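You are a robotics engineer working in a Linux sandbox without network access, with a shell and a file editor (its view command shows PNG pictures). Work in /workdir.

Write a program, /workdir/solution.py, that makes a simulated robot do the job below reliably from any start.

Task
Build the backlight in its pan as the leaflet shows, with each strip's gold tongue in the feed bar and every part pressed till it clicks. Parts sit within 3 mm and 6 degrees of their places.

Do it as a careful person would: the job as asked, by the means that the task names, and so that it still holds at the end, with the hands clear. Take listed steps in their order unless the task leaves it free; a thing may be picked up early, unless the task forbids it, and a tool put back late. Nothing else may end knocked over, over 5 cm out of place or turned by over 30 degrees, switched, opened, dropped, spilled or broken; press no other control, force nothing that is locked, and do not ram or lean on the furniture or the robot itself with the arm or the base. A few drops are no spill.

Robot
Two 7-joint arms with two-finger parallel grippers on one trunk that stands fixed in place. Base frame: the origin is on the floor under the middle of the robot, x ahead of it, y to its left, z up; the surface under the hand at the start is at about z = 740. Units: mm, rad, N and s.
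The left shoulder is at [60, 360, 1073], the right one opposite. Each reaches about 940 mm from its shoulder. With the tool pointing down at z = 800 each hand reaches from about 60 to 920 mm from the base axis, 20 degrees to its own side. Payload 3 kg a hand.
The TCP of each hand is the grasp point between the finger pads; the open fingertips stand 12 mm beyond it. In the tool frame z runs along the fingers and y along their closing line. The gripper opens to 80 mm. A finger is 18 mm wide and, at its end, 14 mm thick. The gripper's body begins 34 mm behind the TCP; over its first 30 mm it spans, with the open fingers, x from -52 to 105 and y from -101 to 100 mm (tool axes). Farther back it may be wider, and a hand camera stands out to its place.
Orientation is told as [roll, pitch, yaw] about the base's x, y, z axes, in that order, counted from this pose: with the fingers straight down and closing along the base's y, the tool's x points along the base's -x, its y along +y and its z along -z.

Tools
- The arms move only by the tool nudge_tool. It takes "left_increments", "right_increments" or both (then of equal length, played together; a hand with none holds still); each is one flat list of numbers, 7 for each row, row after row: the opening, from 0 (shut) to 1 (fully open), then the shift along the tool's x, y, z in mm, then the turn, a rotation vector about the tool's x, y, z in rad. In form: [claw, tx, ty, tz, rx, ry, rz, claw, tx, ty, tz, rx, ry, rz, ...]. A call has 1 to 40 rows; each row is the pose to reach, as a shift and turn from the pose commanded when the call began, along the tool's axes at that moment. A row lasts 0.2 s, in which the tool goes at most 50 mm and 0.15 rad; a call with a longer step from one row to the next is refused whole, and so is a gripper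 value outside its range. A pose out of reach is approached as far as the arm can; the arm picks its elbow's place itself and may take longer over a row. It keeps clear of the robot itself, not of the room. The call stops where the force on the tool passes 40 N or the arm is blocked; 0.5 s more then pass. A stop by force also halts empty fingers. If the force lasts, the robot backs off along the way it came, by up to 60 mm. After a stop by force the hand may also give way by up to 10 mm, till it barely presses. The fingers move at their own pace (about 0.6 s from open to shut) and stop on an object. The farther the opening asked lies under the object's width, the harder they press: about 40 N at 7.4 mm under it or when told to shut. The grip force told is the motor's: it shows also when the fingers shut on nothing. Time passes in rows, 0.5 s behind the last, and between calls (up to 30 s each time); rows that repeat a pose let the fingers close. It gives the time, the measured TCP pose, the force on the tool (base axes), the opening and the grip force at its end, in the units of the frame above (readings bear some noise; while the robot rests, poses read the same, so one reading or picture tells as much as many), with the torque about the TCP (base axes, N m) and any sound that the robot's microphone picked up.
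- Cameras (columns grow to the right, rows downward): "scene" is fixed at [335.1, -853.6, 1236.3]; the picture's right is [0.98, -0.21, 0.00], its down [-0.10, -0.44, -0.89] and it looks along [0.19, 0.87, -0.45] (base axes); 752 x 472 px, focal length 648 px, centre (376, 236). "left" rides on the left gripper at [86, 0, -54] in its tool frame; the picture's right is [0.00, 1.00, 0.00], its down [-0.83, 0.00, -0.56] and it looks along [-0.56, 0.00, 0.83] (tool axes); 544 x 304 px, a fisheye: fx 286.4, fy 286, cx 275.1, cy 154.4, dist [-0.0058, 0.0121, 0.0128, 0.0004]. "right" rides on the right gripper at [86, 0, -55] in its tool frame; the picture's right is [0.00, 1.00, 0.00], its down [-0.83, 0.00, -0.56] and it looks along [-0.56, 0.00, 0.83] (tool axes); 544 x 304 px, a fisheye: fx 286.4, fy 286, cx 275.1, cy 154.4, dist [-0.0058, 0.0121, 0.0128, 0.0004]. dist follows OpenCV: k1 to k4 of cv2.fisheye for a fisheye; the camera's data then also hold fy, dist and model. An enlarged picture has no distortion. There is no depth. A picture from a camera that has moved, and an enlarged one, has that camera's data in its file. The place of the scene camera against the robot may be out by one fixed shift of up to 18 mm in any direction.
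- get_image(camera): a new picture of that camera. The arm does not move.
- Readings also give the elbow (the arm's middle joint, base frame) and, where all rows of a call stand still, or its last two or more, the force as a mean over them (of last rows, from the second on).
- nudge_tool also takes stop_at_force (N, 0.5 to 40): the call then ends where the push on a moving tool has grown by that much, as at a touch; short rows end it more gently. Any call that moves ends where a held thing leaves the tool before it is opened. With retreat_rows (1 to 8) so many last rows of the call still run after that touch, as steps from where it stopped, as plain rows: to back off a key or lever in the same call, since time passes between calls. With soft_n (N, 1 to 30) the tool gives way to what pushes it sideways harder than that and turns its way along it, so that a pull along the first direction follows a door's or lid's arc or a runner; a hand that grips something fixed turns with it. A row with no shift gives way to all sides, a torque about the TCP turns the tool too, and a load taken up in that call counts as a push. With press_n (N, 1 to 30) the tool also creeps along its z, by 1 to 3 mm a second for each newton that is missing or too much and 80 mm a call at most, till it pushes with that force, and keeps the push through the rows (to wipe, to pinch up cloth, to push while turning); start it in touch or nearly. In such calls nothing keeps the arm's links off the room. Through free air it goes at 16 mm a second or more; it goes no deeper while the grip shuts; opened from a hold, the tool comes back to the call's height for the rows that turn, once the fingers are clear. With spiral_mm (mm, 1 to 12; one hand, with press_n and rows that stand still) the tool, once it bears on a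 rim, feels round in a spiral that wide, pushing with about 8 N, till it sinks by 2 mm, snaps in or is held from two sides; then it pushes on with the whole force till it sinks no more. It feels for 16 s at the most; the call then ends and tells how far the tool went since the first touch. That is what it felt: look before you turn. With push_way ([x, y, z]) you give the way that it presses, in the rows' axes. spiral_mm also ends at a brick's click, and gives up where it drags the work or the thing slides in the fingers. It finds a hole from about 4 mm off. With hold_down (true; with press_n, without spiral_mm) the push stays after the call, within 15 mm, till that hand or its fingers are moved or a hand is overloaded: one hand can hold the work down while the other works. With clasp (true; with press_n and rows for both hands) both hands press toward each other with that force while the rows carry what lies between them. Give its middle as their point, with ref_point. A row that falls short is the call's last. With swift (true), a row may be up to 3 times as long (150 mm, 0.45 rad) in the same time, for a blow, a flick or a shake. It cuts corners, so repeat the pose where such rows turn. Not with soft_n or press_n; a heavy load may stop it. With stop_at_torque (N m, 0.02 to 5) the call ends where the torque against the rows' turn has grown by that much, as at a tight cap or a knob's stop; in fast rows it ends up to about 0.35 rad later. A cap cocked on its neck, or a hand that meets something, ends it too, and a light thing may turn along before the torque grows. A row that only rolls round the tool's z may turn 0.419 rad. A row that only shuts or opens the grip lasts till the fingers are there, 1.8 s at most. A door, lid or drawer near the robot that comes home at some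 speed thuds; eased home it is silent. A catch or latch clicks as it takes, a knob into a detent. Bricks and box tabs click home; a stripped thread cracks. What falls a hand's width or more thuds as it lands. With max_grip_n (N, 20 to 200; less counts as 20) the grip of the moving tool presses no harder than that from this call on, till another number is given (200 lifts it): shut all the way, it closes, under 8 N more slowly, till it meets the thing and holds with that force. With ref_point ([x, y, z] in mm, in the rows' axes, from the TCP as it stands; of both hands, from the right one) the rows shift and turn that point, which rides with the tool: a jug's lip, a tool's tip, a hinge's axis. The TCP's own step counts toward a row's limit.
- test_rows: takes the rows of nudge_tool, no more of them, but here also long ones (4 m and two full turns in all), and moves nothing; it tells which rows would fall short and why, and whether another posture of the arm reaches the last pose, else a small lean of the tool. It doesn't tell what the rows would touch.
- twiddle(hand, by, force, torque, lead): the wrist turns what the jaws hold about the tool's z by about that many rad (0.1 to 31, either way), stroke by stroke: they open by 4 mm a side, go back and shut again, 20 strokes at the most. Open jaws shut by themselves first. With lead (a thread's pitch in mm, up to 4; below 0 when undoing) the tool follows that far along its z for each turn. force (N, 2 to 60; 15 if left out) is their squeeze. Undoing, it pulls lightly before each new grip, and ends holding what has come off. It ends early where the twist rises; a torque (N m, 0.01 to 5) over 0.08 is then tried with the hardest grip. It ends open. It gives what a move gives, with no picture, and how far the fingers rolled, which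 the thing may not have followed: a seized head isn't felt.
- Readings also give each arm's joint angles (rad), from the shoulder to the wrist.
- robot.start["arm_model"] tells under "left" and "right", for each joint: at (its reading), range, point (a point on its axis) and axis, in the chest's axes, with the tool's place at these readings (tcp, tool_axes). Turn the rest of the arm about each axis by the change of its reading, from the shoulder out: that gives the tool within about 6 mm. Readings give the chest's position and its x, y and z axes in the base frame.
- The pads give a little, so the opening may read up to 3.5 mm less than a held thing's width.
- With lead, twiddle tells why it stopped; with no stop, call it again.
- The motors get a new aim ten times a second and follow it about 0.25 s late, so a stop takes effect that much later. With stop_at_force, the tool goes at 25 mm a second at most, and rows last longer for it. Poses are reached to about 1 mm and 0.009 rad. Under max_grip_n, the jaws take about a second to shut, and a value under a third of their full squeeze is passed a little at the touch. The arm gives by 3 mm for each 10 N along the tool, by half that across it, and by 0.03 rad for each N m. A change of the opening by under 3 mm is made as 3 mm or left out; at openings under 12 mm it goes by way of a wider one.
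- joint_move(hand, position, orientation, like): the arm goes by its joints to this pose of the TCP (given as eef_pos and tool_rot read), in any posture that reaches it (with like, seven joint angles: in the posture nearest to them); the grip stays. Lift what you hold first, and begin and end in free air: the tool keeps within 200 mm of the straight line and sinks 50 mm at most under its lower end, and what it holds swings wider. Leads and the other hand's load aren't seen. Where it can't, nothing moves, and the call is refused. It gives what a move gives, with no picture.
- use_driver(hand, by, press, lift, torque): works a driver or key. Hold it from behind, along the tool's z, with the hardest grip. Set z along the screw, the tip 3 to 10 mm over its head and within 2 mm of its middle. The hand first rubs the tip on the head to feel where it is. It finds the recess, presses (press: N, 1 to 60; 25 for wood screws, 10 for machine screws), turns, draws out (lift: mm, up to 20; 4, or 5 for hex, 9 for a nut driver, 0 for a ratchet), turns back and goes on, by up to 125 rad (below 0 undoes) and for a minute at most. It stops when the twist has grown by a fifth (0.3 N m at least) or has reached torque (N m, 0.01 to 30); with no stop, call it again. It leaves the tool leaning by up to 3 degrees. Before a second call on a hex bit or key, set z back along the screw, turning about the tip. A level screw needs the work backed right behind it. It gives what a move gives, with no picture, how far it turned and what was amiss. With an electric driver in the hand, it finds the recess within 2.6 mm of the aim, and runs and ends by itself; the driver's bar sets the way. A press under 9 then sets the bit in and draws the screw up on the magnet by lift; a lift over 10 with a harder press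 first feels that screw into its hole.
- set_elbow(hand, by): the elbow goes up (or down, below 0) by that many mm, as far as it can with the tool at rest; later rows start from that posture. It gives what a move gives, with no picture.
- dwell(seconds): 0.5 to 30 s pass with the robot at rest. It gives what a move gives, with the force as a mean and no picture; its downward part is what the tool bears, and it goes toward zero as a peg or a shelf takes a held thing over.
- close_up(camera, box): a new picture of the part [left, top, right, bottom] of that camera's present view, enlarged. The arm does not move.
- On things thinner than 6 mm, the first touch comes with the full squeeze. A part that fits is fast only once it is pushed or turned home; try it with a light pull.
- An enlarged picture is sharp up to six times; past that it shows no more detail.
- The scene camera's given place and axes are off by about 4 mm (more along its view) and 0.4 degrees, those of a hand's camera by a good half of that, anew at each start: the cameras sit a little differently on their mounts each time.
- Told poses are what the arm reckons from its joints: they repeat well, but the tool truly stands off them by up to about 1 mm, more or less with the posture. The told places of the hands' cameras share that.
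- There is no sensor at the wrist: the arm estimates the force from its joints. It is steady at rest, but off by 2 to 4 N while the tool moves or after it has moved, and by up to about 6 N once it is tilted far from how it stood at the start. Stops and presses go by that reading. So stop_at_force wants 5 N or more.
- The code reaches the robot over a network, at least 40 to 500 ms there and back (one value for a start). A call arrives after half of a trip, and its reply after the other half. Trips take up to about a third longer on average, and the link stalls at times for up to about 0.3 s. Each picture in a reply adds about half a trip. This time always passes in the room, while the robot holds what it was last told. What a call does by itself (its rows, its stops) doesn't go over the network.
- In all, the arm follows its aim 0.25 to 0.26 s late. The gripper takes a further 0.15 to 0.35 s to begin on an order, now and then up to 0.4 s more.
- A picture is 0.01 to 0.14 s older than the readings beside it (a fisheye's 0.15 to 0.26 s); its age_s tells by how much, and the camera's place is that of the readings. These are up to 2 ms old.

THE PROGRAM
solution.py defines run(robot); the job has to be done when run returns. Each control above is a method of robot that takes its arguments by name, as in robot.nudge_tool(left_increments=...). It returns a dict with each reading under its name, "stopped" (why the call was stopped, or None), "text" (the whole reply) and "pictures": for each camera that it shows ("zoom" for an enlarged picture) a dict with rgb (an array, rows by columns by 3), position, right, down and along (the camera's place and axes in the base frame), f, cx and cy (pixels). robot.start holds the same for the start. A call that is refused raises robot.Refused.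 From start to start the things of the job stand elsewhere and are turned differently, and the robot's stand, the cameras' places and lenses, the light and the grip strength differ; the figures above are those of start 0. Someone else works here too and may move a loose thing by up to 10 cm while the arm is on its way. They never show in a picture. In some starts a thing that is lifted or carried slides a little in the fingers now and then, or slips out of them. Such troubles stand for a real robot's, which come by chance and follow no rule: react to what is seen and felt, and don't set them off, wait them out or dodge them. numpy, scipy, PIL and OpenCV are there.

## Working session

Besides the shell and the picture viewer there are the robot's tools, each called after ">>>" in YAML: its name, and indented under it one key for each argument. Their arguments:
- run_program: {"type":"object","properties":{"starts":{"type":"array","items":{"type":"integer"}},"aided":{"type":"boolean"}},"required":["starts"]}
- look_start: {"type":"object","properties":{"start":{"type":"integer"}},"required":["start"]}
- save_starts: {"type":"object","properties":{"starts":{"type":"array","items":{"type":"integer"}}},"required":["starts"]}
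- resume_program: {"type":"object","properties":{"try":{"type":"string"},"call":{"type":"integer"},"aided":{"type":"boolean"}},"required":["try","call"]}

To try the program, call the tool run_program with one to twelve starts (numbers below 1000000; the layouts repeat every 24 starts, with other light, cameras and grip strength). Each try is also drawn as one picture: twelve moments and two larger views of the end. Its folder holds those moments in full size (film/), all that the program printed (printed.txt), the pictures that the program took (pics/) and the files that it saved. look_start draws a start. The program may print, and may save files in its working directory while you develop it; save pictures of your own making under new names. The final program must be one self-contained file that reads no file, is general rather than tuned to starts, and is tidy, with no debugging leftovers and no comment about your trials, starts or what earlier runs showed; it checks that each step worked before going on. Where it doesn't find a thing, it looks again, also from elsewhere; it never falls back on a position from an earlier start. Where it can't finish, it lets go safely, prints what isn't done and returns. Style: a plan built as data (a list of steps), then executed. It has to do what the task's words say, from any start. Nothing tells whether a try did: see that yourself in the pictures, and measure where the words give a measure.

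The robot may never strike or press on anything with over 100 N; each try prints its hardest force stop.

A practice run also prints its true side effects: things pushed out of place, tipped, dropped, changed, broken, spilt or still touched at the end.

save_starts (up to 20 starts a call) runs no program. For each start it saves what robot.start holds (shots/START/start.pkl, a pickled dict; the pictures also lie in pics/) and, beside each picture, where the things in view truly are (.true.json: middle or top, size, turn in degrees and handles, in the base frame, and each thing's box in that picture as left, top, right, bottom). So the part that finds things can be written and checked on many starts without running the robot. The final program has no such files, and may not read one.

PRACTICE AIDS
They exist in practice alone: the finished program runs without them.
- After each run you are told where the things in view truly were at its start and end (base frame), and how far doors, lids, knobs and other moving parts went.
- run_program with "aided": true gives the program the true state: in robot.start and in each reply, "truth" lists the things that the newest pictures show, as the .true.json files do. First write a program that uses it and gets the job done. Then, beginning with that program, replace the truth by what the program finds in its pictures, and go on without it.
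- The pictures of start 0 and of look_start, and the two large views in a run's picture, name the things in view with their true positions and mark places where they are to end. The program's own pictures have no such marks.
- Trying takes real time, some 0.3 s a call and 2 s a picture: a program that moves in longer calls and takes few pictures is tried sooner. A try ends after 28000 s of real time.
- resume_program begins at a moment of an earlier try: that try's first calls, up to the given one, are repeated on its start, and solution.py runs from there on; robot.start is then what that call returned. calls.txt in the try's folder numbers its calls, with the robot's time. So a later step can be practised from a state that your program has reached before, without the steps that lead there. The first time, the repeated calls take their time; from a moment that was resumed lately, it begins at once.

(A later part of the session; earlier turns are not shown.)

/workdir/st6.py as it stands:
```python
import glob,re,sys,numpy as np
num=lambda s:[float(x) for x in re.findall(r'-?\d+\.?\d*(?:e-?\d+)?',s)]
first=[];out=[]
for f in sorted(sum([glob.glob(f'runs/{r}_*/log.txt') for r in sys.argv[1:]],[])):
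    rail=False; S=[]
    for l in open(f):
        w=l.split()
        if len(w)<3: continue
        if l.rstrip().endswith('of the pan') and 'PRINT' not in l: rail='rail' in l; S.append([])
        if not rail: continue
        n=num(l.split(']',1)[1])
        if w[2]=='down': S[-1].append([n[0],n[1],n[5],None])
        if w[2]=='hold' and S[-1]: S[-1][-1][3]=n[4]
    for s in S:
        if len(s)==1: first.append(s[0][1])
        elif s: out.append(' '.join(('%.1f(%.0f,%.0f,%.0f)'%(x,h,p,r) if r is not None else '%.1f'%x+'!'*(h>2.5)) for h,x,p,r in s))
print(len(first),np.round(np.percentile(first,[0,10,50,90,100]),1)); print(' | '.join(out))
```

```bash
cd /workdir && cat src/b_models.py src/d_find.py
```

```text
# ---------------------------------------------------------------- what things look like

def brighter(fall):
    return fall.mean(-1)


def darker(fall):
    return -fall.mean(-1)


def redder(fall):
    return fall[..., 0]


def paler(fall):
    return fall[..., ::2].mean(-1)


def yellower(fall):
    return fall[..., :2].mean(-1) - fall[..., 2]


def greener(fall):
    return fall[..., 1] - fall[..., 0]


def blacker(fall):
    return np.maximum(-1.5 * greener(fall), 0.5 * darker(fall))


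def unlike(fall):
    return norm(fall, axis=-1) / np.sqrt(3)


@dataclass(eq=False)
class Patch:
    """Convex solids with one outline; `cue` rates a change of colour from its outside to its inside."""
    solids: list
    cue: callable
    spacing: float = 1.0
    only: callable = None
    on_hand: bool = False


# The hand's frame: origin at the TCP, z up along the fingers, y their closing line, the camera at -x.
FINGERTIP = 12.2
CAMERA_AT = np.array([-86.0, 0.0, 54.0])
PAD = [-8.8, 9.5, -9.6, 5.0]


def gripper_boxes(opening, stroke=0):
    """Boxes round the fingertips, as they close by `stroke`, the fingers, body, rear box, camera, bracket and wrist."""
    gap, inner = opening / 2, (opening - stroke) / 2
    return [((-9, 9), (inner, gap + 15), (-FINGERTIP, 9)), ((-9, 9), (-gap - 15, -inner), (-FINGERTIP, 9)),
            ((-11, 11), (gap, gap + 27), (7, 40)), ((-11, 11), (-gap - 27, -gap), (7, 40)),
            ((-22, 22), (-102, 102), (34, 60)), ((-32, 32), (-104, 104), (60, 130)),
            ((30, 53), (-28, 28), (56, 115)), ((-112, -70), (-15, 15), (44, 90)),
            ((-85, -30), (-8, 8), (66, 115)), ((-55, 55), (-90, 90), (115, 280))]


def pad_shape(opening):
    """The outer and lower edges of the black pads, on the side that faces the camera."""
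    gap = opening / 2
    faces = [box([PAD[0]], (side * gap, side * (gap + PAD[1])), (PAD[2], PAD[3])) for side in (1, -1)]
    return [Patch(faces, darker, 0.15, lambda p: (abs(p[:, 1]) > gap + 1) & (p[:, 2] < PAD[3] - 1), True)]


# The pan's frame: origin in the middle of its underside, y along its length toward the feed bar.
SOCKETS = np.array([(48, 75, 12), (48, -85, 12), (0, -5, 12), (-48, 75, 12), (-48, -85, 12)], float)
RIBS = (72, 24, -24, -72)


def socket_shape(sockets):
    return [Patch([lathe([(7.2, z)], x, y) for x, y, z in sockets], brighter),
            Patch([lathe([(3.95, z)], x, y) for x, y, z in sockets], darker, 0.6)]


RIM_SHAPE = [Patch([box((-97.8, 97.8), (s * 150.2, s * 152.8), [25.8]) for s in (1, -1)]
                   + [box((s * 95.2, s * 97.8), (-152.8, 152.8), [25.8]) for s in (1, -1)], brighter, 4)]


def rib_shape(x):
    return [Patch([box((x - 4.65, x + 4.65), (-130.7, 99.7), [11.3])], brighter, 6)]


# The fixture in the pan's frame: a green mat with guides for the pan, rests for the long parts, cups that hold a pin
# upright, and the leaflets.
MAT_X, MAT_Y, MAT_THICKNESS = (-203, 151), (-310, 310), 12
TABLE_EDGE = -223
MAT_HEIGHT = 740 + MAT_THICKNESS
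HOLDER_TOP = 10
HOLDERS = np.array([(-166, -35 - 46 * k, HOLDER_TOP) for k in range(5)], float)
FIXTURE_TOPS = np.vstack(
    [block((-98, 98), (y, y + 2.5), (26, 26), 4) for y in (-152.8, 150.3)]
    + [block((x, x + 2.5), (-153, 153), (26, 26), 4) for x in (-97.8, 95.3)]
    + [block((x - 4.7, x + 4.7), (-131, 100), (11.3, 11.3), 10) for x in RIBS]
    + [[(x, 68, 18.5), (x, -102, 18.5)] for x in RIBS]
    + [lathe([(7.3, z)], x, y)[::2] for x, y, z in (*SOCKETS, *HOLDERS)]
    + [block((x - 4, x + 4), ys, (12, 12), 8) for x in (72, -58) for ys in ((178, 300), (-210, -178))]
    + [block((-184, -148), (y - 4, y + 4), (12, 12), 8) for y in (75, 185)]
    + [block((-30, 30), (y, y), (8, 8), 8) for y in (163, -163)] + [block((-108, -108), (-60, 60), (8, 8), 8)]
    + [block((x, x), (-450, 450), (z, z), 6) for x, z in ((MAT_X[0], 0), (TABLE_EDGE, -MAT_THICKNESS))]
    + [apply(frame((MAT_X[1], 0, 0), pitch=-0.944), block((0, 330), (-210, 530), (0, 0), 15))])


def in_pan(places):
    return (abs(places[..., :2]) < (98, 153)).all(-1)


def ground(places):
    """The height of the pan's floor, the mat, the table or the room's floor under places."""
    x, y = places[..., 0], places[..., 1]
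    return np.select([in_pan(places), (x > MAT_X[0]) & (abs(y) < MAT_Y[1]), x > TABLE_EDGE],
                     [3, 0, -MAT_THICKNESS], -MAT_HEIGHT)


def within(u, v, us, vs):
    return (u >= us[0]) & (u <= us[1]) & (v >= vs[0]) & (v <= vs[1])


def paleness(rgb):
    return np.log(rgb.min(-1) + 15)


def greyness(rgb):
    """0 for the green of the mat, 1 for what has no green tint."""
    return np.clip(1 - (rgb[..., 1] - rgb[..., 0]) / (rgb[..., 1] + rgb[..., 0] + 10) / 0.16, 0, 1)


def blackness(rgb):
    return greyness(rgb) * np.clip((125 - rgb.max(-1)) / 65, 0, 1)


def greenness(rgb):
    return (rgb[..., 1] - rgb[..., 0]) / 50


def saturation(rgb):
    return np.ptp(rgb, axis=-1) / (rgb.max(-1) + 30)


@dataclass(eq=False)
class Kind:
    """A kind of part. Its frame has the origin under its middle, x along it and z up."""
    name: str
    solids: list
    shape: list
    width: float
    grips: list
    press_at: tuple
    let_go_between: tuple  # heights above the seat between which its pegs, socket or wall guide it
    knobs: tuple = ()  # grips on a clip or a lens, which need no room beside the part
    turns: tuple = (0, PI)
    feature: callable = paleness
    pattern: callable = None
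    face: Patch = None  # what shows only while it is the right way up
    back: "Kind" = None  # what it looks like when it is overturned
    side_shape: list = None  # its outline when it lies on its side

    def bulk(self):
        return np.vstack([block(*zip(solid.min(0), solid.max(0)), 6) if len(solid) == 8 else solid[::2]
                          for solid in self.solids])


def grips(offsets, heights, yaws=(0, PI)):
    return [frame(yaw=yaw) @ frame((x, 0, z)) for x, z, yaw in itertools.product(offsets, heights, yaws)]


def knob_grips(places):
    return [frame((x, y, 2.3 + FINGERTIP), yaw) for x in places for y in (0, 3, -3) for yaw in (PI / 2, -PI / 2)]


OVERTURN = frame((0, 0, 1.6), roll=PI)  # lays the plate of a bar or a strip on its back

CLIPS, BAR_HOLES = (-72, -24, 24, 72), (-48, 48)
BAR_PLATE = box((-88, 88), (-9, 9), (0, 1.6))
BAR_CLIPS = [box((x + a, x + b), (-8.1, 8.1), (1.6, top)) for x in CLIPS
             for a, b, top in ((-9.5, 9.5, 2.6), (-9.5, -7.4, 9.4), (7.4, 9.5, 9.4))]
BAR = Kind(
    "feed bar", [BAR_PLATE, *BAR_CLIPS],
    [Patch(BAR_CLIPS, brighter, 2), Patch([lathe([(2.55, 1.4)], x) for x in BAR_HOLES], unlike, 0.7)],
    width=18, grips=grips((0, 24, -24, 48, -48, 72, -72), (7.2, 10.2, 11.7)), knobs=knob_grips(CLIPS),
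    press_at=(0, 0, 1.6), let_go_between=(4.2, 5.9),
    pattern=lambda u, v: within(u, v, (-96, 96), (-11, 11)) * np.where((abs(u % 48 - 24) < 10) & (abs(v) < 9), 1, -1),
    face=Patch(BAR_CLIPS, redder, 1, lambda p: abs(p[:, 1]) < 7))
BAR.back = replace(
    BAR, shape=[Patch([BAR_PLATE], greener, 3), BAR.shape[1]], feature=greenness,
    pattern=lambda u, v: 2 * within(u, v, (-88, 88), (-9, 9)) - 1 * within(u, v, (-100, 100), (-16, 16)))

LEDS, STRIP_HOLES = (95, 40.5, -14, -68.5, -123), (70, -100)
STRIP_PLATE, TONGUE = box((-134, 116), (-8, 8), (0, 1.6)), box((115, 134), (-6, 6), (0, 1.6))
LED_DISCS = Patch([lathe([(2.2, 7.6)], x) for x in LEDS], yellower, 0.7)
STRIP = Kind(
    "light strip", [STRIP_PLATE, TONGUE, *(lathe([(7.5, 1.6), (7.5, 5), (5, 7.6)], x) for x in LEDS)],
    [Patch([STRIP_PLATE], brighter, 6), Patch([lathe([(2.45, 0.9)], x) for x in STRIP_HOLES], darker, 0.7),
     LED_DISCS, Patch([STRIP_PLATE, TONGUE], redder, 1.5, lambda p: (p[:, 0] > 115.9) | (p[:, 0] < -133.9))],
    width=16, grips=grips(np.arange(-108, 109, 13.5), (5.2, 9.2, 11.7)), knobs=knob_grips(LEDS[:4]),
    press_at=(14, 0, 1.6), let_go_between=(2.8, 5.2), turns=(0,), face=LED_DISCS,
    pattern=lambda u, v: 2 * within(u, v, (-134, 116), (-8, 8)) - 1 * within(u, v, (-146, 128), (-14, 14)))
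STRIP.back = replace(STRIP, shape=[patch for patch in STRIP.shape if patch is not LED_DISCS])


def rail_shape(body):
    return [Patch([body], blacker, 3, lambda p: abs(p[:, 0]) < 93.6),
            Patch([body], blacker, 0.7, lambda p: abs(p[:, 0]) > 93.6)]


RAIL_BODY = box((-94.1, 94.1), (-6.85, 6.85), (0, 12))
RAIL = Kind(
    "end rail", [RAIL_BODY], rail_shape(RAIL_BODY), side_shape=rail_shape(box((-94.1, 94.1), (-5.8, 5.8), (0, 13.7))),
    width=13.7, grips=grips((-12, -40, -70, -87, 87), (14, 19)), press_at=(0, 0, 12), let_go_between=(-3, 2.5),
    feature=blackness,
    pattern=lambda u, v: 2 * within(u, v, (-95, 95), (-8, 8)) - 1 * within(u, v, (-110, 110), (-15, 15)))

ROUND = tuple(np.arange(24) * PI / 12)
STEM = 7
PIN_SOLIDS = [lathe([(1.3, 0), (2.5, 2), (2.5, STEM)]), lathe([(6.5, STEM), (6.5, 16.5), (3, 18.5)]),
              lathe([(3, 18.5), (1.3, 22)])]
PIN_MIDDLE = frame((0, 0, 11.7))
PIN_RESTS = ((PI / 2, 6.5), (2.34, 8.2))  # tilt and height of the middle of a pin on its side or on its cone
PIN = Kind("support pin", PIN_SOLIDS, [Patch(PIN_SOLIDS, paler, 0.6)], width=13,
           grips=grips((0, 4, -4), (21.3,), ROUND), press_at=(0, 0, 22), let_go_between=(0, 2.6), turns=ROUND)

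HOLDER_SHAPE = [Patch([lathe([(7.5, -HOLDER_TOP), (7.5, -0.5), (7, 0)])], lambda fall: -greener(fall)),
                Patch([lathe([(3.9, 0)])], darker, 0.6)]


@dataclass(eq=False)
class Part:
    kind: Kind
    pose: np.ndarray
    inspected: bool = False

    @property
    def bulk(self):
        return apply(self.pose, self.kind.bulk)

    @property
    def fallen(self):
        return self.kind is PIN and not is_upright(self.pose)

    @property
    def cant(self):
        """By how much a long part is rolled off its underside, unless that is little."""
        roll = angles(self.pose)[2]
        return roll if abs(roll) > 0.2 and self.kind is not PIN else 0

    @property
    def overturned(self):
        return self.kind.back is not None and self.pose[2, 2] < 0


# ---------------------------------------------------------------- finding things

def level(pose, xs, ys, z, step):
    """A grid of points at one height of a frame."""
    x, y = np.meshgrid(np.arange(*xs, step), np.arange(*ys, step), indexing="ij")
    return apply(pose, np.dstack([x, y, np.full(x.shape, z)]))


def chart(views, grid, feature):
    """A feature of colour over a grid; near and steep views count most."""
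    total, weights = 0, 0
    for view in views:
        colours, seen = view.chart(grid)
        rays = view.camera[:3, 3] - grid
        weight = seen * (100 * rays[..., 2] / (rays ** 2).sum(-1)) ** 2 * rays[..., 2] ** 4 / (rays ** 2).sum(-1) ** 2
        total, weights = total + weight * feature(colours), weights + weight
    values = total / np.maximum(weights, 1e-12)
    return np.where(weights > 0, values, np.median(values[weights > 0]) if weights.any() else 0).astype(np.float32)


@functools.cache
def kernel(pattern, turn, step):
    half = int(230 / step)
    x, y = np.mgrid[-half:half + 1, -half:half + 1] * step
    marks = pattern(x * np.cos(turn) + y * np.sin(turn), y * np.cos(turn) - x * np.sin(turn))
    spare = half - abs(np.argwhere(marks) - half).max(0)
    marks = marks[spare[0]:len(marks) - spare[0], spare[1]:len(marks) - spare[1]]
    return np.float32((marks > 0) / (marks > 0).sum() - (marks < 0) / (marks < 0).sum())


def spot(view, grid, feature, pattern, turns, least, count=1):
    """Poses on a grid at which a pattern, positive inside and negative round about, best matches a view."""
    values = chart([view], grid, feature)
    along = grid[1, 0] - grid[0, 0]
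    scores = np.array([cv2.filter2D(values, -1, kernel(pattern, turn, round(norm(along), 2)),
                                    borderType=cv2.BORDER_REPLICATE) for turn in turns])
    poses = []
    while len(poses) < count and scores.max() > least:
        turn, *cell = np.unravel_index(scores.argmax(), scores.shape)
        poses.append(frame(grid[tuple(cell)], np.arctan2(along[1], along[0]) + turns[turn]))
        in_line = (abs(apply(inv(poses[-1]), grid)) < (150, 14, 1)).all(-1)
        scores[(abs(np.sin(turns - turns[turn])) < 0.25)[:, None, None] & in_line] = least
    return poses


def best_views(views, points, count=2):
    """The views that show most of the points, from near and from above."""
    def merit(view):
        ray = view.camera[:3, 3] - points.mean(0)
        return view.shows(view.project(points)).mean() ** 3 * ray[2] ** 2 / norm(ray) ** 3

    ranked = sorted(views, key=merit, reverse=True)
    return [view for view in ranked[:count] if merit(view) >= 0.4 * merit(ranked[0])]


def find_pan(view):
    """The rough pose of the pan: a grey oblong with green mat all round it."""
    def pattern(u, v):
        return 1 * within(u, v, (-98, 98), (-153, 153)) + within(u, v, (-110, 110), (-165, 165)) \
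            - within(u, v, (-135, 135), (-183, 183))

    grid = level(np.eye(4), (250, 950), (-500, 500), MAT_HEIGHT + 13, 4)
    poses = spot(view, grid, greyness, pattern, np.linspace(-0.5, 0.5, 21), 0.45)
    return next((raised(pose, -13) for pose in poses), None)


def find_sockets(view, pan):
    """The pose of the pan from its five sockets, near a rough pose."""
    def pattern(u, v):
        radius = np.min([np.hypot(u - x, v - y) for x, y, _ in SOCKETS], 0)
        return 1 * ((radius > 4) & (radius < 7)) - (radius < 2.8)

    grid = level(pan, (-100, 100), (-130, 130), 12, 0.7)
    poses = spot(view, grid, paleness, pattern, np.linspace(-0.12, 0.12, 21), 0.25)
    return next((raised(pose, -12) for pose in poses), None)


def calibration(views, mount, pan):
    """The camera's pose on the hand and the pan's pose that agree with the pads and sockets as seen."""
    fingers = copy.copy(views[0])
    fingers.rgb = np.max([view.rgb for view in views], 0)
    pads, sockets = pad_shape(fingers.opening), socket_shape(SOCKETS)
    x, _ = adjust(lambda x: [(fingers, inv(mount @ frame(x)), pads)], (3, 3, 3), (6, 4, 2, 1))
    mount = mount @ frame(x)
    views[1].camera = views[1].hand_pose @ mount
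    pan = find_sockets(views[1], pan)
    if pan is None:
        return None

    def sightings(x):
        to_camera = inv(mount @ twist(x[:6]))
        return [(view, to_camera @ inv(view.hand_pose) @ pan @ twist(x[6:]), sockets) for view in views] \
            + [(fingers, to_camera, pads)]

    x, share = adjust(sightings, (2, 2, 2, 0.002, 0.002, 0.002, 3, 3, 3, 0, 0, 0.02), (2.5, 2, 1, 0.6, 0.6))
    LOG("calibrated", x, share, (pan @ twist(x[6:]))[:3, 3])
    return (mount @ twist(x[:6]), pan @ twist(x[6:])) if share > 0.5 else None


def best_first(results):
    return sorted(results, key=lambda result: -result[1])


def best_fit(fits, enough=0.8):
    """The first of the fits that is good enough, or else the best."""
    tried = []
    for pose, share in fits:
        if share > enough:
            return pose, share
        tried.append((pose, share))
    return best_first(tried)[0]


def fit_lying(kind, *terms):
    """Fits a part that may lie on its underside or on its side."""
    return best_fit(fit(shape, *terms) for shape in (kind.shape, kind.side_shape) if shape)


def apart(parts, taken):
    """Those of the parts, taken in turn, that are not just further sightings of another."""
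    kept = []
    for part in parts:
        gaps = [cKDTree(other.bulk[:, :2]).query(part.bulk[:, :2])[0] for other in taken + kept
                if part.kind in (other.kind, PIN)]
        if all(np.median(gap) > 5 for gap in gaps):
            kept.append(part)
    return kept


def sight_long_parts(kind, pan, views, known):
    """Yields poses of bars, strips or rails with their shares, first near the known poses and then anywhere."""
    def in_one_view(view, guess):
        sight = facing(guess[:3, 3], view.camera[:3, 3])
        pose, _ = fit(kind.shape, guess, [view], (5, 5, 12, 0.015, 0.015, 0.015), (10, 7, 5, 3), sight)
        return fit(kind.shape, pose, [view], (3, 3, 4, 0.06, 0.08, 0.02), (4, 2.5, 1))

    def in_all_views(pose):
        chosen = best_views(views, apply(pose, kind.bulk), 3)
        pose, share = fit_lying(kind, pose, chosen, (3, 3, 5, 0.08, 0.04, 0.01), (4, 3, 2, 1.5, 0.8))
        if pose[2, 3] > pan[2, 3] + 2.5:
            return pose, share
        return fit_lying(kind, frame((*pose[:2, 3], pan[2, 3]), angles(pose)[0]), chosen, (2, 2, 0, 0, 0, 0.01))

    for pose, share in map(in_all_views, known):
        yield pose, share + 0.08
    top, middle = kind.shape[0].solids[0][:, 2].max(), kind.solids[0][:, 0].mean()
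    starts = [frame((middle + x, 0, -top), yaw, roll=roll) @ frame((-middle, 0, 0))
              for roll in (0, 0.55, -0.55) for x in (0, 15, -15) for yaw in ((0,) if PI in kind.turns else (0, PI))]
    guesses = [(rank, view, guess) for view in views for rank, guess in enumerate(
        spot(view, mat_level(pan, 16, 2), kind.feature, kind.pattern, np.arange(60) * PI / 60, 0.2, 5))]
    for _, view, guess in sorted(guesses, key=lambda entry: entry[0]):
        place = apply(inv(pan), guess[:3, 3])
        if MAT_X[0] < place[0] < MAT_X[1] - 20 and view.shows(view.project(apply(guess, kind.bulk))).mean() > 0.5:
            pose, share = best_fit(in_one_view(view, guess @ start) for start in starts)
            if share > 0.45:
                ray = view.camera[:3, 3] - pose[:3, 3]
                yield best_fit(in_all_views(shifted(pose, rise * ray / ray[2])) for rise in (0, 7, -7))


def find_long_parts(kind, count, pan, views, known, taken):
    """Up to `count` parts of a kind, either way up, the best match first; clear ones are masked out of the views."""
    def shows_face(pose):
        if kind.face is None:
            return chart(views, level(pose, (-80, 80), (-3, 4), 9, 3), kind.feature).mean() > 0.5
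        chosen = best_views(views, apply(pose, kind.bulk), 3)
        return fit([kind.face], pose, chosen, (1, 1, 1, 0, 0, 0), (1.5, 0.8))[1] > 0.5

    def sightings():
        for pose, share in sight_long_parts(kind, pan, views, known):
            yield pose, share * shows_face(pose)
        for pose, share in sight_long_parts(kind.back, pan, views, []) if kind.back else ():
            yield pose @ OVERTURN, 0.9 * share * (not shows_face(pose))

    found = []
    for pose, share in sightings() if count else ():
        local = inv(pan) @ pose
        places = apply(local, kind.bulk)
        highest = 33 if in_pan(places).any() else 23 if abs(local[1, 3]) < MAT_Y[1] - 7 else 2
        is_far_wall = kind is RAIL and places[:, 0].min() > 60 and abs(local[1, 3]) < 120  # dark on its inner side
        if share < 0.55 or local[2, 3] > highest or is_far_wall:
            continue
        found.append((pose, share))
        if share > 0.82:
            for view in views:
                view.hide(pose, kind.solids)
            if sum(share > 0.82 for _, share in found) == count:
                break
    DEBUG(kind.name, pan, found)
    return apart([Part(kind, pose) for pose, _ in best_first(found)], taken)[:count]


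def mat_level(pan, height, step):
    return level(pan, (TABLE_EDGE - 20, MAT_X[1] + 90), (MAT_Y[0] - 30, MAT_Y[1] + 30), height, step)


def blobs(views, grid, feature, least, count):
    """Places of a 1.5 mm grid where a spot of a pin's size stands out, with how much it does."""
    values = chart(views, grid, feature)
    smooth = ndimage.gaussian_filter(values, 1)
    around = [ndimage.shift(smooth, (9.5 * np.cos(a), 9.5 * np.sin(a)), order=0, mode="nearest") for a in ROUND[::2]]
    scores = ndimage.gaussian_filter(values, 2.2) - np.sort(around, 0)[-2]
    summits = (scores == ndimage.maximum_filter(scores, 11)) & (scores > least)
    return best_first(zip(grid[summits], scores[summits]))[:count]


def find_pins(pan, views):
    """Likely places of pins, the likeliest first; each is taken to stand until it is seen from near."""
    found = [blob for height in (12, 5, 6 - MAT_THICKNESS)
             for blob in blobs(views, mat_level(pan, height, 1.5)[:-60], paleness, 0.1, 25)]
    DEBUG("pin", pan, [(frame(p), s) for p, s in found])
    return [Part(PIN, frame(place) @ inv(PIN_MIDDLE)) for place, _ in best_first(found)]


def read_pin(pan, place, views):
    """How a pin stands or lies, from near views of which the first looks straight down on it."""
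    def trial(middle, tilt, spread):
        guess = middle @ frame(pitch=tilt) @ inv(PIN_MIDDLE)
        pose, _ = fit(PIN.shape, guess, views, spread, (5, 4, 3, 2, 1), middle)
        return pose, np.mean([fit(PIN.shape, pose, [view], (1, 1, 1, 0, 0, 0), (1, 0.6))[1] for view in views])

    near = blobs(views[:1], level(frame(place), (-24, 24), (-24, 24), 0, 1.5), paleness, 0.05, 3)
    if not near:
        return None
    place = apply(inv(pan), min(near, key=lambda blob: norm(blob[0] - place) - 30 * blob[1])[0])
    floor = pan @ frame((*place[:2], ground(place)))
    fits = [trial(raised(floor, height) @ PIN_MIDDLE, 0, (3, 3, 1, 0, 0, 0)) for height in (0, HOLDER_TOP - STEM)]
    if best_first(fits)[0][1] < 0.85:
        fits += [trial(floor @ frame((0, 0, height), yaw), tilt, (3, 3, 0, 0, 0, 0.3))
                 for tilt, height in PIN_RESTS for yaw in ROUND[::2]]
    if best_first(fits)[0][1] < 0.75:
        fits += [trial(floor @ frame((0, 0, height), yaw), tilt, (3, 3, 4, 0, 0.2, 0.3))
                 for tilt in (1.2, 2) for height in (9, 16) for yaw in ROUND[::3]]
    DEBUG("read_pin", pan, fits)
    pose, share = best_first(fits)[0]
    x, y, z = pose[:3, 2]
    LOG("  pin", apply(inv(pan), (pose @ PIN_MIDDLE)[:3, 3]), pose[:3, 2], share)
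    if share < 0.66:
        return None
    return frame(pose[:3, 3]) if is_upright(pose) else frame(pose[:3, 3], np.arctan2(y, x), np.arccos(z))


def find_clutter(pan, views):
    """Points that fill the coloured things beside the mat: slim ones count as tall, wide ones as low."""
    grid = level(pan, (TABLE_EDGE, 200), (-440, 440), 5 - MAT_THICKNESS, 6)
    beside = abs(apply(inv(pan), grid)[..., 1]) > MAT_Y[1] + 6
    charts = [view.chart(grid) for view in views]
    coloured = np.all([(saturation(colours) > 0.2) | ~seen for colours, seen in charts], 0)
    labels, count = ndimage.label(coloured & beside & np.any([seen for _, seen in charts], 0))
    feet = [grid[labels == label] for label in range(1, count + 1)]
    return np.vstack([np.zeros((0, 3))] + [foot + (0, 0, z) for foot in feet if len(foot) > 2
                                           for z in (np.arange(15, 110, 15) if len(foot) < 90 else (35,))])


def finger_gain(view):
    """The colour balance that makes the white fingers and black pads of the open hand grey."""
    colours, _ = view.chart(apply(view.hand_pose, np.stack(
        [block((-9, -9), sorted((s * 42, s * 52)), (-8, 4), 1) for s in (1, -1)])))
    return colours.mean() / colours.mean((0, 1))
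```

```bash
cd /workdir && cat src/f_bench.py src/e_arm.py src/h_run.py src/z_dev.py
```

```text
# ---------------------------------------------------------------- the workbench

# Places in the pan's frame and leans from which each camera looks its half of the mat over.
LOOKOUTS = ((-185, 220, 200, 0.3), (-185, 50, 200, 0.3), (-170, 140, 290, 0.3),
            (-80, 80, 300, 0.2), (-80, 240, 300, 0.2))
LOOKOUT_OFFSETS = (0, 20, -20)
TOUCH = 30  # the cost of a pose in which the hand would touch something
PLAY = 6.5  # how much wider than a part the fingers are opened to take it
ATTEMPTS = 8


def eye(camera_place, yaw=0.0, lean=0.0):
    """The pose of a hand whose camera is at the given place."""
    return frame(camera_place, yaw, lean) @ frame(-CAMERA_AT)


def clearance(pose, boxes, points, scale=1):
    """By how much boxes in a hand's frame could grow before they hold one of the points; negative if they do."""
    local = apply(inv(pose), points).T.copy()
    return min((np.maximum(sides[:, :1] - local, local - sides[:, 1:]) * scale).max(0).min(initial=99)
               for sides in np.array(boxes))


class Bench:
    """What is known of the things on the bench, and how the arms get about among them."""

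    def __init__(self, robot, plan):
        self.arms = [Arm(robot, "right"), Arm(robot, "left")]
        self.mishaps = (Trouble, robot.Refused)
        self.plan, self.done, self.uncalibrated = plan, [], list(self.arms)
        self.active = self.pan = None
        self.loose, self.maybe_pins, self.clutter = [], [], np.zeros((0, 3))

    @property
    def seated(self):
        return [Part(step.kind, self.pan @ step.seat) for step in self.done]

    def missing(self, kind):
        return sum(step.kind is kind and step not in self.done for step in self.plan)

    def parts(self, kind):
        return [part for part in self.loose if part.kind is kind]

    def over_pan(self, part):
        return in_pan(apply(inv(self.pan), part.bulk)).any()

    def obstacles(self, but=None):
        return np.vstack([apply(self.pan, FIXTURE_TOPS), self.clutter,
                          *(part.bulk for part in self.loose + self.seated if part is not but)])

    def crowding(self, pose, opening, obstacles, stroke=0):
        """A cost that grows as the fingers or the body of a hand come near to anything, and leaps at a touch."""
        boxes = gripper_boxes(opening, stroke)
        distances = norm(obstacles - pose[:3, 3], axis=1)
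        corners = apply(inv(self.pan) @ pose, np.vstack([box(*sides) for sides in boxes]))
        heights = corners[:, 2] - ground(corners)
        fingers = clearance(pose, boxes[:4], obstacles[distances < 70], np.array([[1], [1], [5]]))
        body = min(clearance(pose, boxes[4:], obstacles[distances < 220]), heights[32:].min())
        return ((max(5 - fingers, 0) / 2) ** 2 + (max(16 - body, 0) / 5) ** 2 + max(-heights[:32].min(), 0)
                + TOUCH * (fingers < 0 or body < 5))

    def travel(self, arm, goal, opening=None, load=()):
        """Goes up, across and down, as low as is safe for the hand and for the boxes of its load."""
        obstacles = self.obstacles()
        obstacles = obstacles[obstacles[:, 2] > self.pan[2, 3] + 20]
        boxes = [*gripper_boxes(80), *load]
        for height in self.pan[2, 3] + np.arange(55, 220, 8):
            up, over = (raised(pose, max(height - pose[2, 3], 0)) for pose in (arm.aim, goal))
            route = arm.route(up, over)
            if all(clearance(pose, boxes, obstacles) > 14 for pose in route):
                break
        if (opening or 0) > arm.opening and up[2, 3] > arm.aim[2, 3] + 10:
            arm.move(up)
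        arm.move(up, *route, over, goal, rest=2, opening=opening)

    def hover(self, arm, goal, least, opening=None, load=()):
        """Goes over a goal, at least `least` above it and so that the fingers and their load are in free air."""
        obstacles = self.obstacles()
        boxes, scale = [*gripper_boxes(opening or arm.width)[:4], *load], np.array([[0.6], [0.6], [1]])
        height = next((h for h in range(least, 50, 2) if clearance(raised(goal, h), boxes, obstacles, scale) > 5), 50)
        self.travel(arm, raised(goal, height), opening, load)

    def unwind(self):
        """Parks the arms if one has wound a joint nearly to its end."""
        if any(arm.wound_up for arm in self.arms):
            self.use(None)

    def handiest(self, pose):
        """Takes the arm for which a pose is easiest into use."""
        self.unwind()
        self.use(min(self.arms, key=lambda arm: arm.strain(pose) + 0.7 * (arm is not self.active)))
        return self.active

    def use(self, arm):
        """Parks every arm but this one."""
        for other in self.arms:
            if other is not arm and norm((other.pose - other.parking)[:3, 3]) > 40:
                self.travel(other, other.parking)
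                other.untangle()
        self.active = arm

    def near_view(self, arm, pose, place):
        """A view of a place from a pose of the hand, or from as far above it as the things round about demand."""
        obstacles = self.obstacles()
        while clearance(pose, gripper_boxes(60), obstacles) < 12:
            pose = raised(pose, 6)
        self.travel(arm, pose, opening=60)
        view = arm.look(place, 35)
        for part in self.seated:
            view.hide(part.pose, part.kind.solids)
        return view

    def view_from(self, arm, place, yaw=0.0, lean=0.0):
        self.use(arm)
        self.travel(arm, self.pan @ eye(place, yaw, lean), opening=80)
        return arm.look()

    def locate_pan(self):
        for arm in self.arms:
            arm.move(shifted(arm.aim, (min(400 - arm.aim[0, 3], 0), 0, 20)), arm.parking)
            arm.untangle()
        for arm, y in itertools.product(self.arms, (-40, 150, -200)):
            arm.move(frame((470, y, 1070), pitch=0.1), rest=2)
            view = arm.look()
            view.rgb *= finger_gain(view)
            self.pan = find_pan(view)
            if self.pan is not None:
                self.active = arm
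                return
            arm.move(arm.parking)
        raise Trouble("the pan is not to be seen")

    def calibrate(self, arm):
        """Finds how the camera sits on the hand, its colour balance, and the pan's exact pose."""
        side = arm.sign
        views = [self.view_from(arm, *where) for where in (
            ((0, 130 * side, 170), -side * PI / 2), ((-60, 0, 210), 0, 0.3),
            ((-70, -110 * side, 170), side), ((-120, 0, 170),))]
        found = calibration(views, arm.mount, self.pan)
        if found is None:
            raise Trouble("the pan's sockets are not to be seen")
        arm.mount, self.pan = found
        colours, seen = views[1].chart(level(self.pan, (-90, 90), (-145, 145), 5, 4))
        arm.gain = arm.gain * 160 / np.median(colours[seen], 0)

    def get_bearings(self):
        if self.pan is None:
            self.locate_pan()
        while self.uncalibrated:
            self.calibrate(self.uncalibrated[0])
            self.uncalibrated.pop(0)

    def refit_pan(self, views, spread, reaches, about=None):
        """The pan's pose, if the views show it by its rim and the marks of its seats; keeps track of its place."""
        marks = [patch for step in self.plan for patch in (step.filled if step in self.done else step.empty)]
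        pan, share = fit(RIM_SHAPE + marks, self.pan, views, spread, reaches, about)
        LOG("  pan", six(inv(self.pan if about is None else about) @ pan @ inv(self.pan) @ (self.pan if about is None else about)), share)
        if share < 0.3:
            return None
        self.pan = raised(pan, (self.pan - pan)[2, 3])
        return pan

    def survey(self, turn):
        """Lists what is loose on the mat; while a part is missing, looks again from elsewhere."""
        for offset in np.roll(LOOKOUT_OFFSETS, -turn):
            self.look_over(offset)
            if len(self.loose) == len(self.plan) - len(self.done):
                break

    def look_over(self, offset):
        views = []
        for arm in sorted(self.arms, key=lambda arm: arm is not self.active):
            views += [self.view_from(arm, (x + offset, y * arm.sign + offset, z), 0, lean)
                      for x, y, z, lean in LOOKOUTS]
        if self.refit_pan(views, (4, 4, 0, 0, 0, 0.02), (8, 5, 3, 2, 1)) is None:
            self.locate_pan()
            raise Trouble("the pan is no longer where it was seen")
        self.clutter = find_clutter(self.pan, views)
        found = []
        for kind in (RAIL, STRIP, BAR):
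            for view, part in itertools.product(views, self.seated):
                if (part.kind is RAIL) == (kind is RAIL):  # black and pale parts are not taken for each other
                    view.hide(part.pose, part.kind.solids)
            known = [part.pose for part in self.parts(kind)]
            found += find_long_parts(kind, self.missing(kind), self.pan, views, known, self.seated)
        left_in_pan = [Part(PIN, pin.pose) for pin in self.parts(PIN) if pin.inspected and self.over_pan(pin)]
        pins, count = apart(left_in_pan + find_pins(self.pan, views), found + self.seated), self.missing(PIN)
        self.loose, self.maybe_pins = found + pins[:count], pins[count:count + 8]
        LOG("survey", *[p.kind.name[-4:] + "(%.0f,%.0f,%.0f)" % tuple(apply(inv(self.pan), p.pose[:3, 3])) for p in self.loose])

# ---------------------------------------------------------------- one arm

UPPER_ARM, FOREARM, WRIST_BESIDE, WRIST_BEHIND = 327, 393, 88, 207
FOLDED = 235  # how near to the shoulder the wrist may come


class Trouble(Exception):
    """Something went wrong that another attempt may mend."""


class Arm:
    """Moves one hand and takes its pictures. `pose` is where it is, `aim` where it is told to be."""

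    def __init__(self, robot, side):
        self.robot, self.side, self.sign = robot, side, 1 if side == "left" else -1
        self.shoulder = np.add(robot.start["chest position"], robot.start["arm_model"][side]["point"][0])
        self.parking, self.parked_joints = frame((340, 480 * self.sign, 1050)), None
        self.heard_click = False
        self.read(robot.start)
        self.aim, self.opening = self.pose, 80
        self.lens = robot.start["pictures"][side]
        camera = np.eye(4)
        camera[:3] = np.column_stack([self.lens[key] for key in ("right", "down", "along", "position")])
        self.mount, self.gain = inv(self.pose) @ camera, np.ones(3)

    def read(self, reply):
        self.pose = frame(reply[self.side + "_eef_pos"], *reply[self.side + "_tool_rot"][::-1])
        self.width = reply[self.side + "_gripper_width"]
        self.touches = bool(reply.get("stopped"))
        self.fell_short = "out of reach" in reply.get("text", "")
        self.joints = np.array(reply[self.side + "_joint angles"])
        self.wound_up = abs(self.joints[:5:2]).max() > 2.2
        self.heard_click |= any(sound in str(reply.get("heard")) for sound in ("snap", "click"))

    def easy_yaw(self, pose):
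        """The yaw that has the wrist in the middle of its range."""
        x, y, _ = pose[:3, 3] - self.shoulder
        return np.arctan2(y, x) - self.sign * PI / 4

    def posture(self, pose):
        """The distance from the shoulder to the wrist and the wrist's bend, with the elbow on top."""
        x, y, z = (self.shoulder - pose[:3, 3]) @ pose[:3, :3]
        out, up = np.hypot(x, y) - WRIST_BESIDE, z - WRIST_BEHIND
        stretch = np.hypot(out, up)
        corner = np.arccos(np.clip((FOREARM ** 2 + stretch ** 2 - UPPER_ARM ** 2) / (2 * FOREARM * stretch), -1, 1))
        return stretch, 1.36 - corner - np.arctan2(up, out)

    def strain(self, pose):
        """A cost that grows as the arm nears full stretch, full fold, the other arm or the end of its wrist's range."""
        (stretch, bend), wrist = self.posture(pose), apply(pose, (0, 0, WRIST_BEHIND))
        across = norm((wrist - self.shoulder * (1, -1, 1))[:2])
        roll = abs(wrap(angles(pose)[0] - self.easy_yaw(pose)))
        excess = [(stretch - 612) / 45, (FOLDED + 15 - stretch) / 22, (-0.35 - bend) / 0.07, (290 - across) / 45,
                  (-self.sign * wrist[1] - 50) / 130, (roll - 2.2) / 0.25]
        return (np.maximum(excess, 0) ** 2).sum()

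    def route(self, start, goal):
        """Poses from one to another, on a line that bends away from the shoulder where the arm would fold up."""
        def unfolded(pose):
            away = (pose[:3, 3] - self.shoulder) * (1, 1, 0)
            return pose if self.posture(pose)[0] > FOLDED else unfolded(shifted(pose, 4 * away / norm(away)))

        return [*map(unfolded, self.way([goal], 40, 0.12, start)[:-1]), goal]

    def way(self, goals, stride=45, turn=0.13, start=None):
        """Poses along straight lines through the goals; the wrist turns within its range."""
        def coordinates(pose):
            yaw, pitch, roll = angles(pose)
            return np.r_[pose[:3, 3], self.easy_yaw(pose) + wrap(yaw - self.easy_yaw(pose)), pitch, roll]

        poses = []
        ends = [coordinates(pose) for pose in (self.aim if start is None else start, *goals)]
        for a, b in zip(ends, ends[1:]):
            count = int(max(norm((b - a)[:3]) / stride, norm((b - a)[3:]) / turn)) + 1
            poses += [frame(c[:3], *c[3:]) for c in np.linspace(a, b, count + 1)[1:]]
        return poses

    def rows(self, poses):
        """The rows for a series of poses; their turns run on past half a turn."""
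        numbers, last = [], np.zeros(3)
        for pose in poses:
            change = inv(self.aim) @ pose
            turn = turn_of(change)
            last = min(turn, turn * (1 - 2 * PI / max(norm(turn), 1e-9)), key=lambda way: norm(way - last))
            numbers += [self.opening / 80, *(change[:3, 3] * (-1, 1, -1)), *(last * (-1, 1, -1))]
        return {self.side + "_increments": [float(number) for number in numbers]}

    def reaches(self, goals):
        return "every row is in reach" in self.robot.test_rows(**self.rows(self.way(goals, 400, 1.0)))["text"]

    def move(self, *goals, stride=45, rest=0, opening=None, **guard):
        self.opening = self.opening if opening is None else opening
        poses, detours = self.way(goals, stride) + [goals[-1]] * rest, 0
        while poses:
            call, poses = poses[:22], poses[22:]
            reply = self.robot.nudge_tool(**self.rows(call), **guard)
            self.read(reply)
            off = inv(call[-1]) @ self.pose
            astray = reply["stopped"] or norm(off[:3, 3]) > 6 or norm(turn_of(off)) > 0.05
            self.aim = self.pose if astray or self.fell_short else call[-1]
            if reply["stopped"]:
                raise Trouble(f"the {self.side} arm was {reply['stopped']}")
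            if astray and poses:
                detours += 1
                if detours > 2:
                    raise Trouble(f"the {self.side} arm does not get to its goal")
                poses = self.way(poses, stride)

    def untangle(self):
        """Gives the parked arm the posture that it had when it was first parked."""
        LOG("  parked", self.side, self.joints)
        if self.parked_joints is None:
            self.parked_joints = self.joints
        elif abs(self.joints - self.parked_joints).max() > 0.7:
            self.read(self.robot.joint_move(hand=self.side, position=self.parking[:3, 3].tolist(),
                                            orientation=[0.0, 0.0, 0.0], like=self.parked_joints.tolist()))
            self.aim = self.parking
            LOG("  untangled", self.joints, six(inv(self.parking) @ self.pose))

    def set_fingers(self, opening, gently=False):
        self.move(self.aim, rest=3, opening=opening, max_grip_n=20 if gently else 200)

    def settle(self, goal, tolerance=0.35):
        """Corrects the aim till the hand really stands at the goal."""
        for _ in range(4):
            error = inv(self.pose) @ goal
            if norm(error[:3, 3] * (1, 1, 0.5)) < tolerance and norm(turn_of(error) * (0.3, 0.5, 1)) < tolerance / 70:
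                return
            self.move(self.aim @ error, stride=5, rest=2, stop_at_force=12)
        if norm((self.pose - goal)[:3, 3]) > 2.5:
            raise Trouble(f"the {self.side} arm does not get to its goal")

    def feel_down(self, depth, force, stride=2.0):
        """Goes down by `depth`, or till the push has grown by `force`."""
        reply = self.robot.nudge_tool(**self.rows(self.way([raised(self.aim, -depth)], stride)), stop_at_force=force)
        self.read(reply)
        self.aim = raised(self.aim, (self.pose - self.aim)[2, 3] if self.touches or self.fell_short else -depth)

    def lower(self, goal, least=0.0, force=7):
        """Lines up over a goal and feels down till `least` above it; gives the height at which the hand stops."""
        for stop in (12, least) if (self.pose - goal)[2, 3] > 19 else (least,):
            height = (self.pose - goal)[2, 3]
            self.settle(raised(goal, height))
            self.feel_down(height - stop, force)
            if self.touches:
                break
        return (self.pose - goal)[2, 3]

    def look(self, at=None, radius=25):
        """A wide view, or one of what lies within `radius` of a point."""
        height, width = self.lens["rgb"].shape[:2]
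        centre, half = np.array([self.lens["cx"], height / 2]), 185
        if at is not None:
            ray = apply(inv(self.pose @ self.mount), at)
            bearing = ray[:2] / norm(ray[:2]) * np.arctan2(norm(ray[:2]), ray[2])
            centre = np.clip((self.lens["cx"], self.lens["cy"]) + self.lens["f"] * bearing, 0, (width, height))
            half = self.lens["f"] * np.arctan(radius / norm(ray))
        frame_box = np.clip([centre - half, centre + half], 0, (width, height)).round().astype(int).ravel().tolist()
        picture = self.robot.close_up(camera=self.side, box=frame_box)["pictures"]["zoom"]
        return View(picture, self.pose, self.mount, self.width, self.gain)


def run(robot):
    job = Job(robot, PLAN)
    undone = list(itertools.dropwhile(job.achieve, PLAN))
    job.retire()
    print("Not done: " + "; ".join(map(str, undone)) if undone else "Every part has clicked home.")

# ---- development only
import pickle, time
np.set_printoptions(precision=2, suppress=True, linewidth=200)
_log = open('log.txt', 'w')
def LOG(*a): _print(f'[v{_n[0]} c{_c[0]}]', *[np.round(x, 2) if isinstance(x, (float, np.floating, np.ndarray, list)) else x for x in a], file=_log, flush=True)
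def DEBUG(*a): pass
def six(E): return np.r_[E[:3, 3], turn_of(E) * 1e3]
_look = Arm.look; _n = [0]
def look(self, *a, **k):
    v = _look(self, *a, **k); _n[0] += 1
    pickle.dump(dict(png=cv2.imencode('.png', np.rint(v.rgb / self.gain).astype(np.uint8))[1], f=v.f, cx=v.centre[0] + .5, cy=v.centre[1] + .5, hand=v.hand_pose, mount=self.mount, opening=v.opening, gain=self.gain, side=self.side, pan=B[0].pan), open(f'v{_n[0]:03d}.pkl', 'wb'))
    return v
Arm.look = look
B = []
_init = Bench.__init__
def init(self, *a): _init(self, *a); B.append(self)
Bench.__init__ = init
_print = print
def print(*a): _print(*a); LOG('PRINT', *a)
_c = [0]; _last = [None]
class Counting:
    def __init__(s, r): s._r = r; s.start = r.start; s.Refused = r.Refused
    def __getattr__(s, k):
        def call(**kw):
            _c[0] += 1
            r = getattr(s._r, k)(**kw)
            _last[0] = r
            if r.get('heard') and k != 'nudge_tool': LOG('HEARD in', k, r['heard'])
            if r.get('heard') and r['heard'] != 'snap' or r.get('stopped') and 'stop_at_force' not in kw: LOG('EVENT', k, r.get('heard'), r.get('stopped'))
            if k == 'test_rows' and 'every row' not in r['text']: LOG('   ', r['text'][:200])
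            return r
        return call
_run = run
def run(robot):
    t = time.time(); _run(Counting(robot)); _print('seated', len(B[0].seated), 'real', round(time.time() - t), 'cpu', round(time.process_time()))
_install = Job.install
def install(self, step): LOG(str(step)); _install(self, step)
Job.install = install
```

```bash
cd /workdir && python st6.py 041; for d in runs/041_*; do echo == $d; grep -n "end rail at" $d/log.txt | head -1 | cut -d: -f1 | while read n; do sed -n "$n,\$p" $d/log.txt | grep -E "down|press|hold|PRINT" | cut -c1-130 | sed 's/  */ /g; s/\[ /[/g; s/ \]/]/g' ; done; done
```

```text
9 [-0.7 -0.5 -0.   0.3  0.5]
0.6(4,-9,-28) 0.5(6,-11,-6) -0.3(7,-8,-0) 0.7(7,-3,-2) 1.0(7,-5,-2) -0.8(7,-12,4) 1.0(8,-12,15) -1.0(4,-21,-15) 3.0(5,-12,-13) -2.2 | 0.3(4,-8,-14) -0.1 | -0.2(7,2,1) -0.2(7,-5,-25) 0.0 | -0.3(4,7,4) 0.7
== runs/041_start289
[v51 c330] hold [0.34 -0.1 -0.2 -0.15 11.24 1.94] 0.9
[v51 c332] down 0.42 [-0.02 -0.01 0.42 -8.04 0.53 4.33] False
[v51 c337] press 24 -0.4 [-0.42 -0.08] 1 [-0.6 -1. 3.3]
[v53 c356] hold [-0.2 -0.02 0.2 -0.18 11.61 1.48] 0.88
[v53 c360] down 0.13 [0.05 0.51 0.13 2.87 -4.74 -0.66] False
[v53 c365] press 24 -0.66 [-0.1 0.34] 1 [-0.3 -0.7 3.7]
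[v53 c367] PRINT Every part has clicked home.
== runs/041_start293
[v51 c326] hold [0.04 -0.02 -0.3 0.04 2.79 3.47] 0.95
[v51 c331] down 4.13 [0.63 0.26 4.12 -7. -9.15 2.67] False
[v52 c333] hold [-0.14 0.03 -0.18 -0.04 -28.01 1.43] 0.97
[v52 c337] down 6.15 [0.52 0.26 6.15 -4.94 -11.16 -5.57] False
[v53 c339] hold [-0.03 -0. 0.04 -0.01 -5.69 0.23] 0.94
[v53 c344] down 6.93 [-0.26 0.87 6.94 -1.13 -7.84 3.06] False
[v54 c346] hold [0.01 0.01 0.06 -0.01 -0.1 0.32] 0.92
[v54 c350] down 7.31 [0.67 0.41 7.33 5.82 -2.93 4.28] False
[v55 c352] hold [-0.02 -0.01 0.03 0.02 -2.1 -0.09] 0.92
[v55 c355] down 7.1 [0.99 0.51 7.1 3.93 -5.05 0.89] False
[v56 c357] hold [0. 0. -0.01 -0.02 -1.68 0.54] 0.91
[v56 c359] down 6.99 [-0.84 0.32 7. -5.07 -11.74 0.99] False
[v57 c361] hold [0.03 -0.02 0.01 0.01 3.77 0.36] 0.95
[v57 c365] down 8.32 [1.03 1.27 8.35 7.01 -11.97 -0.99] False
[v58 c367] hold [0.06 0.03 0.11 -0.04 15.03 -2.92] 0.95
[v58 c370] down 4.29 [-0.96 0.36 4.28 -3.14 -20.92 2.53] False
[v59 c372] hold [-0.06 -0.02 -0.05 0.02 -15.39 0.35] 0.95
[v59 c377] down 5.46 [3.01 0. 5.48 12.83 -12.28 3.06] False
[v60 c379] hold [-0.06 0.04 0.05 -0.07 -13.05 1.44] 0.95
[v60 c384] down 1.71 [-2.19 0.41 1.72 1.85 2.64 0.96] False
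[v60 c389] press 24 0.71 [0.07 0.34] 1 [-1.1 -1.4 2.1]
[v62 c401] hold [-0.12 -0. 0.59 0.2 -2.15 -7.42] 0.88
[v62 c403] down 0.55 [0.25 0.45 0.55 1.22 -4.15 -4.53] False
[v62 c408] press 24 -0.87 [0.2 -0.13] 1 [-0.6 -1.3 1.6]
[v62 c410] PRINT Every part has clicked home.
== runs/041_start294
[v73 c437] hold [-0.27 -0.02 -1. 0.68 28.42 -0.09] 0.91
[v73 c442] down 0.88 [-0.67 0.04 0.9 2.54 -5.68 2.22] False
[v73 c447] press 24 -0.78 [0.08 0.29] 1 [0.7 0.6 0.7]
[v75 c460] hold [-0.24 -0.02 0.22 0.11 9.36 1.34] 0.91
[v75 c465] down 3.67 [0.27 0.46 3.67 2.07 -7.57 -7.2] False
[v76 c467] hold [-0.03 -0.02 -0.16 -0.01 -13.87 1.24] 0.87
[v76 c472] down 0.5 [-0.07 0.5 0.49 2.17 -2.44 -6.18] False
[v76 c477] press 24 -0.65 [-0.02 -0.39] 1 [0. 0.7 2.1]
[v76 c480] PRINT Every part has clicked home.
== runs/041_start295
[v63 c377] hold [-0.16 -0.07 -0.42 0.11 8.38 -3.66] 0.96
[v63 c380] down 0.64 [-0.03 -0.17 0.64 6.02 -2.39 0.12] False
[v63 c387] press 24 -0.33 [-0.39 0.13] 1 [-1.5 1. 1.6]
[v65 c406] hold [0.11 -0.03 0.44 -0.1 5.69 1.77] 0.91
[v65 c411] down 0.22 [-0.49 0.36 0.22 2.9 -6.47 -1.14] False
[v65 c416] press 24 -0.72 [0.17 0.05] 1 [-0.4 -0.7 0.5]
[v65 c418] PRINT Every part has clicked home.
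== runs/041_start296
[v51 c336] hold [0.66 -0.11 0.2 0.21 5.89 6.55] 0.98
[v51 c340] down 2.14 [0.46 0.45 2.14 7.13 -2.3 2.96] False
[v51 c345] press 24 0.44 [-0.12 -0.14] 1 [-0.7 -1.5 1.1]
[v53 c364] hold [-0.2 -0.08 0.52 -0.11 12.8 -1.72] 0.9
[v53 c369] down 0.14 [-0.03 0.57 0.14 -0.09 2.83 -4.84] False
[v53 c374] press 24 -0.88 [0.24 0.51] 1 [-1.4 -1.4 0.4]
[v53 c376] PRINT Every part has clicked home.
== runs/041_start298
[v58 c386] hold [-0.83 -0.08 0.66 0.11 5.47 1.64] 0.9
[v58 c391] down 6.59 [-0.25 -0.32 6.59 4.93 1.53 -1.94] False
[v59 c393] hold [-0.03 -0. 0.28 0.35 0.51 1.93] 0.89
[v59 c395] down 6.58 [-0.16 -0.08 6.58 1.28 -4.96 -3.73] False
[v60 c397] hold [0.41 0.02 0.1 0.36 -24.52 0.65] 0.92
[v60 c402] down 1.99 [0.03 0.25 2.01 -3.3 5.53 -1.81] False
[v60 c407] press 24 0.33 [0.23 -0.06] 1 [-1. -0.6 2.]
[v62 c420] hold [-0.22 -0.05 0.48 0.23 10.4 -3.18] 0.86
[v62 c425] down 4.31 [-0.28 0.05 4.32 0.26 6.56 3.06] False
[v63 c427] hold [-0.1 -0. 0.07 -0.11 4.03 -1.97] 0.88
[v63 c432] down 1.97 [0.68 0.32 1.97 7.1 -12.42 -1.82] False
[v63 c437] press 24 4.13 [0.1 1.21] 0 [-0.4 2.7 4.2]
[v63 c438] PRINT end rail at (0, -152) of the pan: the end rail does not lie in its seat
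[v75 c475] hold [-0.53 -0.04 0.96 0.06 -0.04 5.02] 0.92
[v75 c477] down 1.08 [-0.16 0.22 1.08 4.45 -2.1 3.84] False
[v75 c482] press 24 -0.48 [-0.18 0.48] 1 [-0.4 -0.6 2.3]
[v75 c484] PRINT Every part has clicked home.
```

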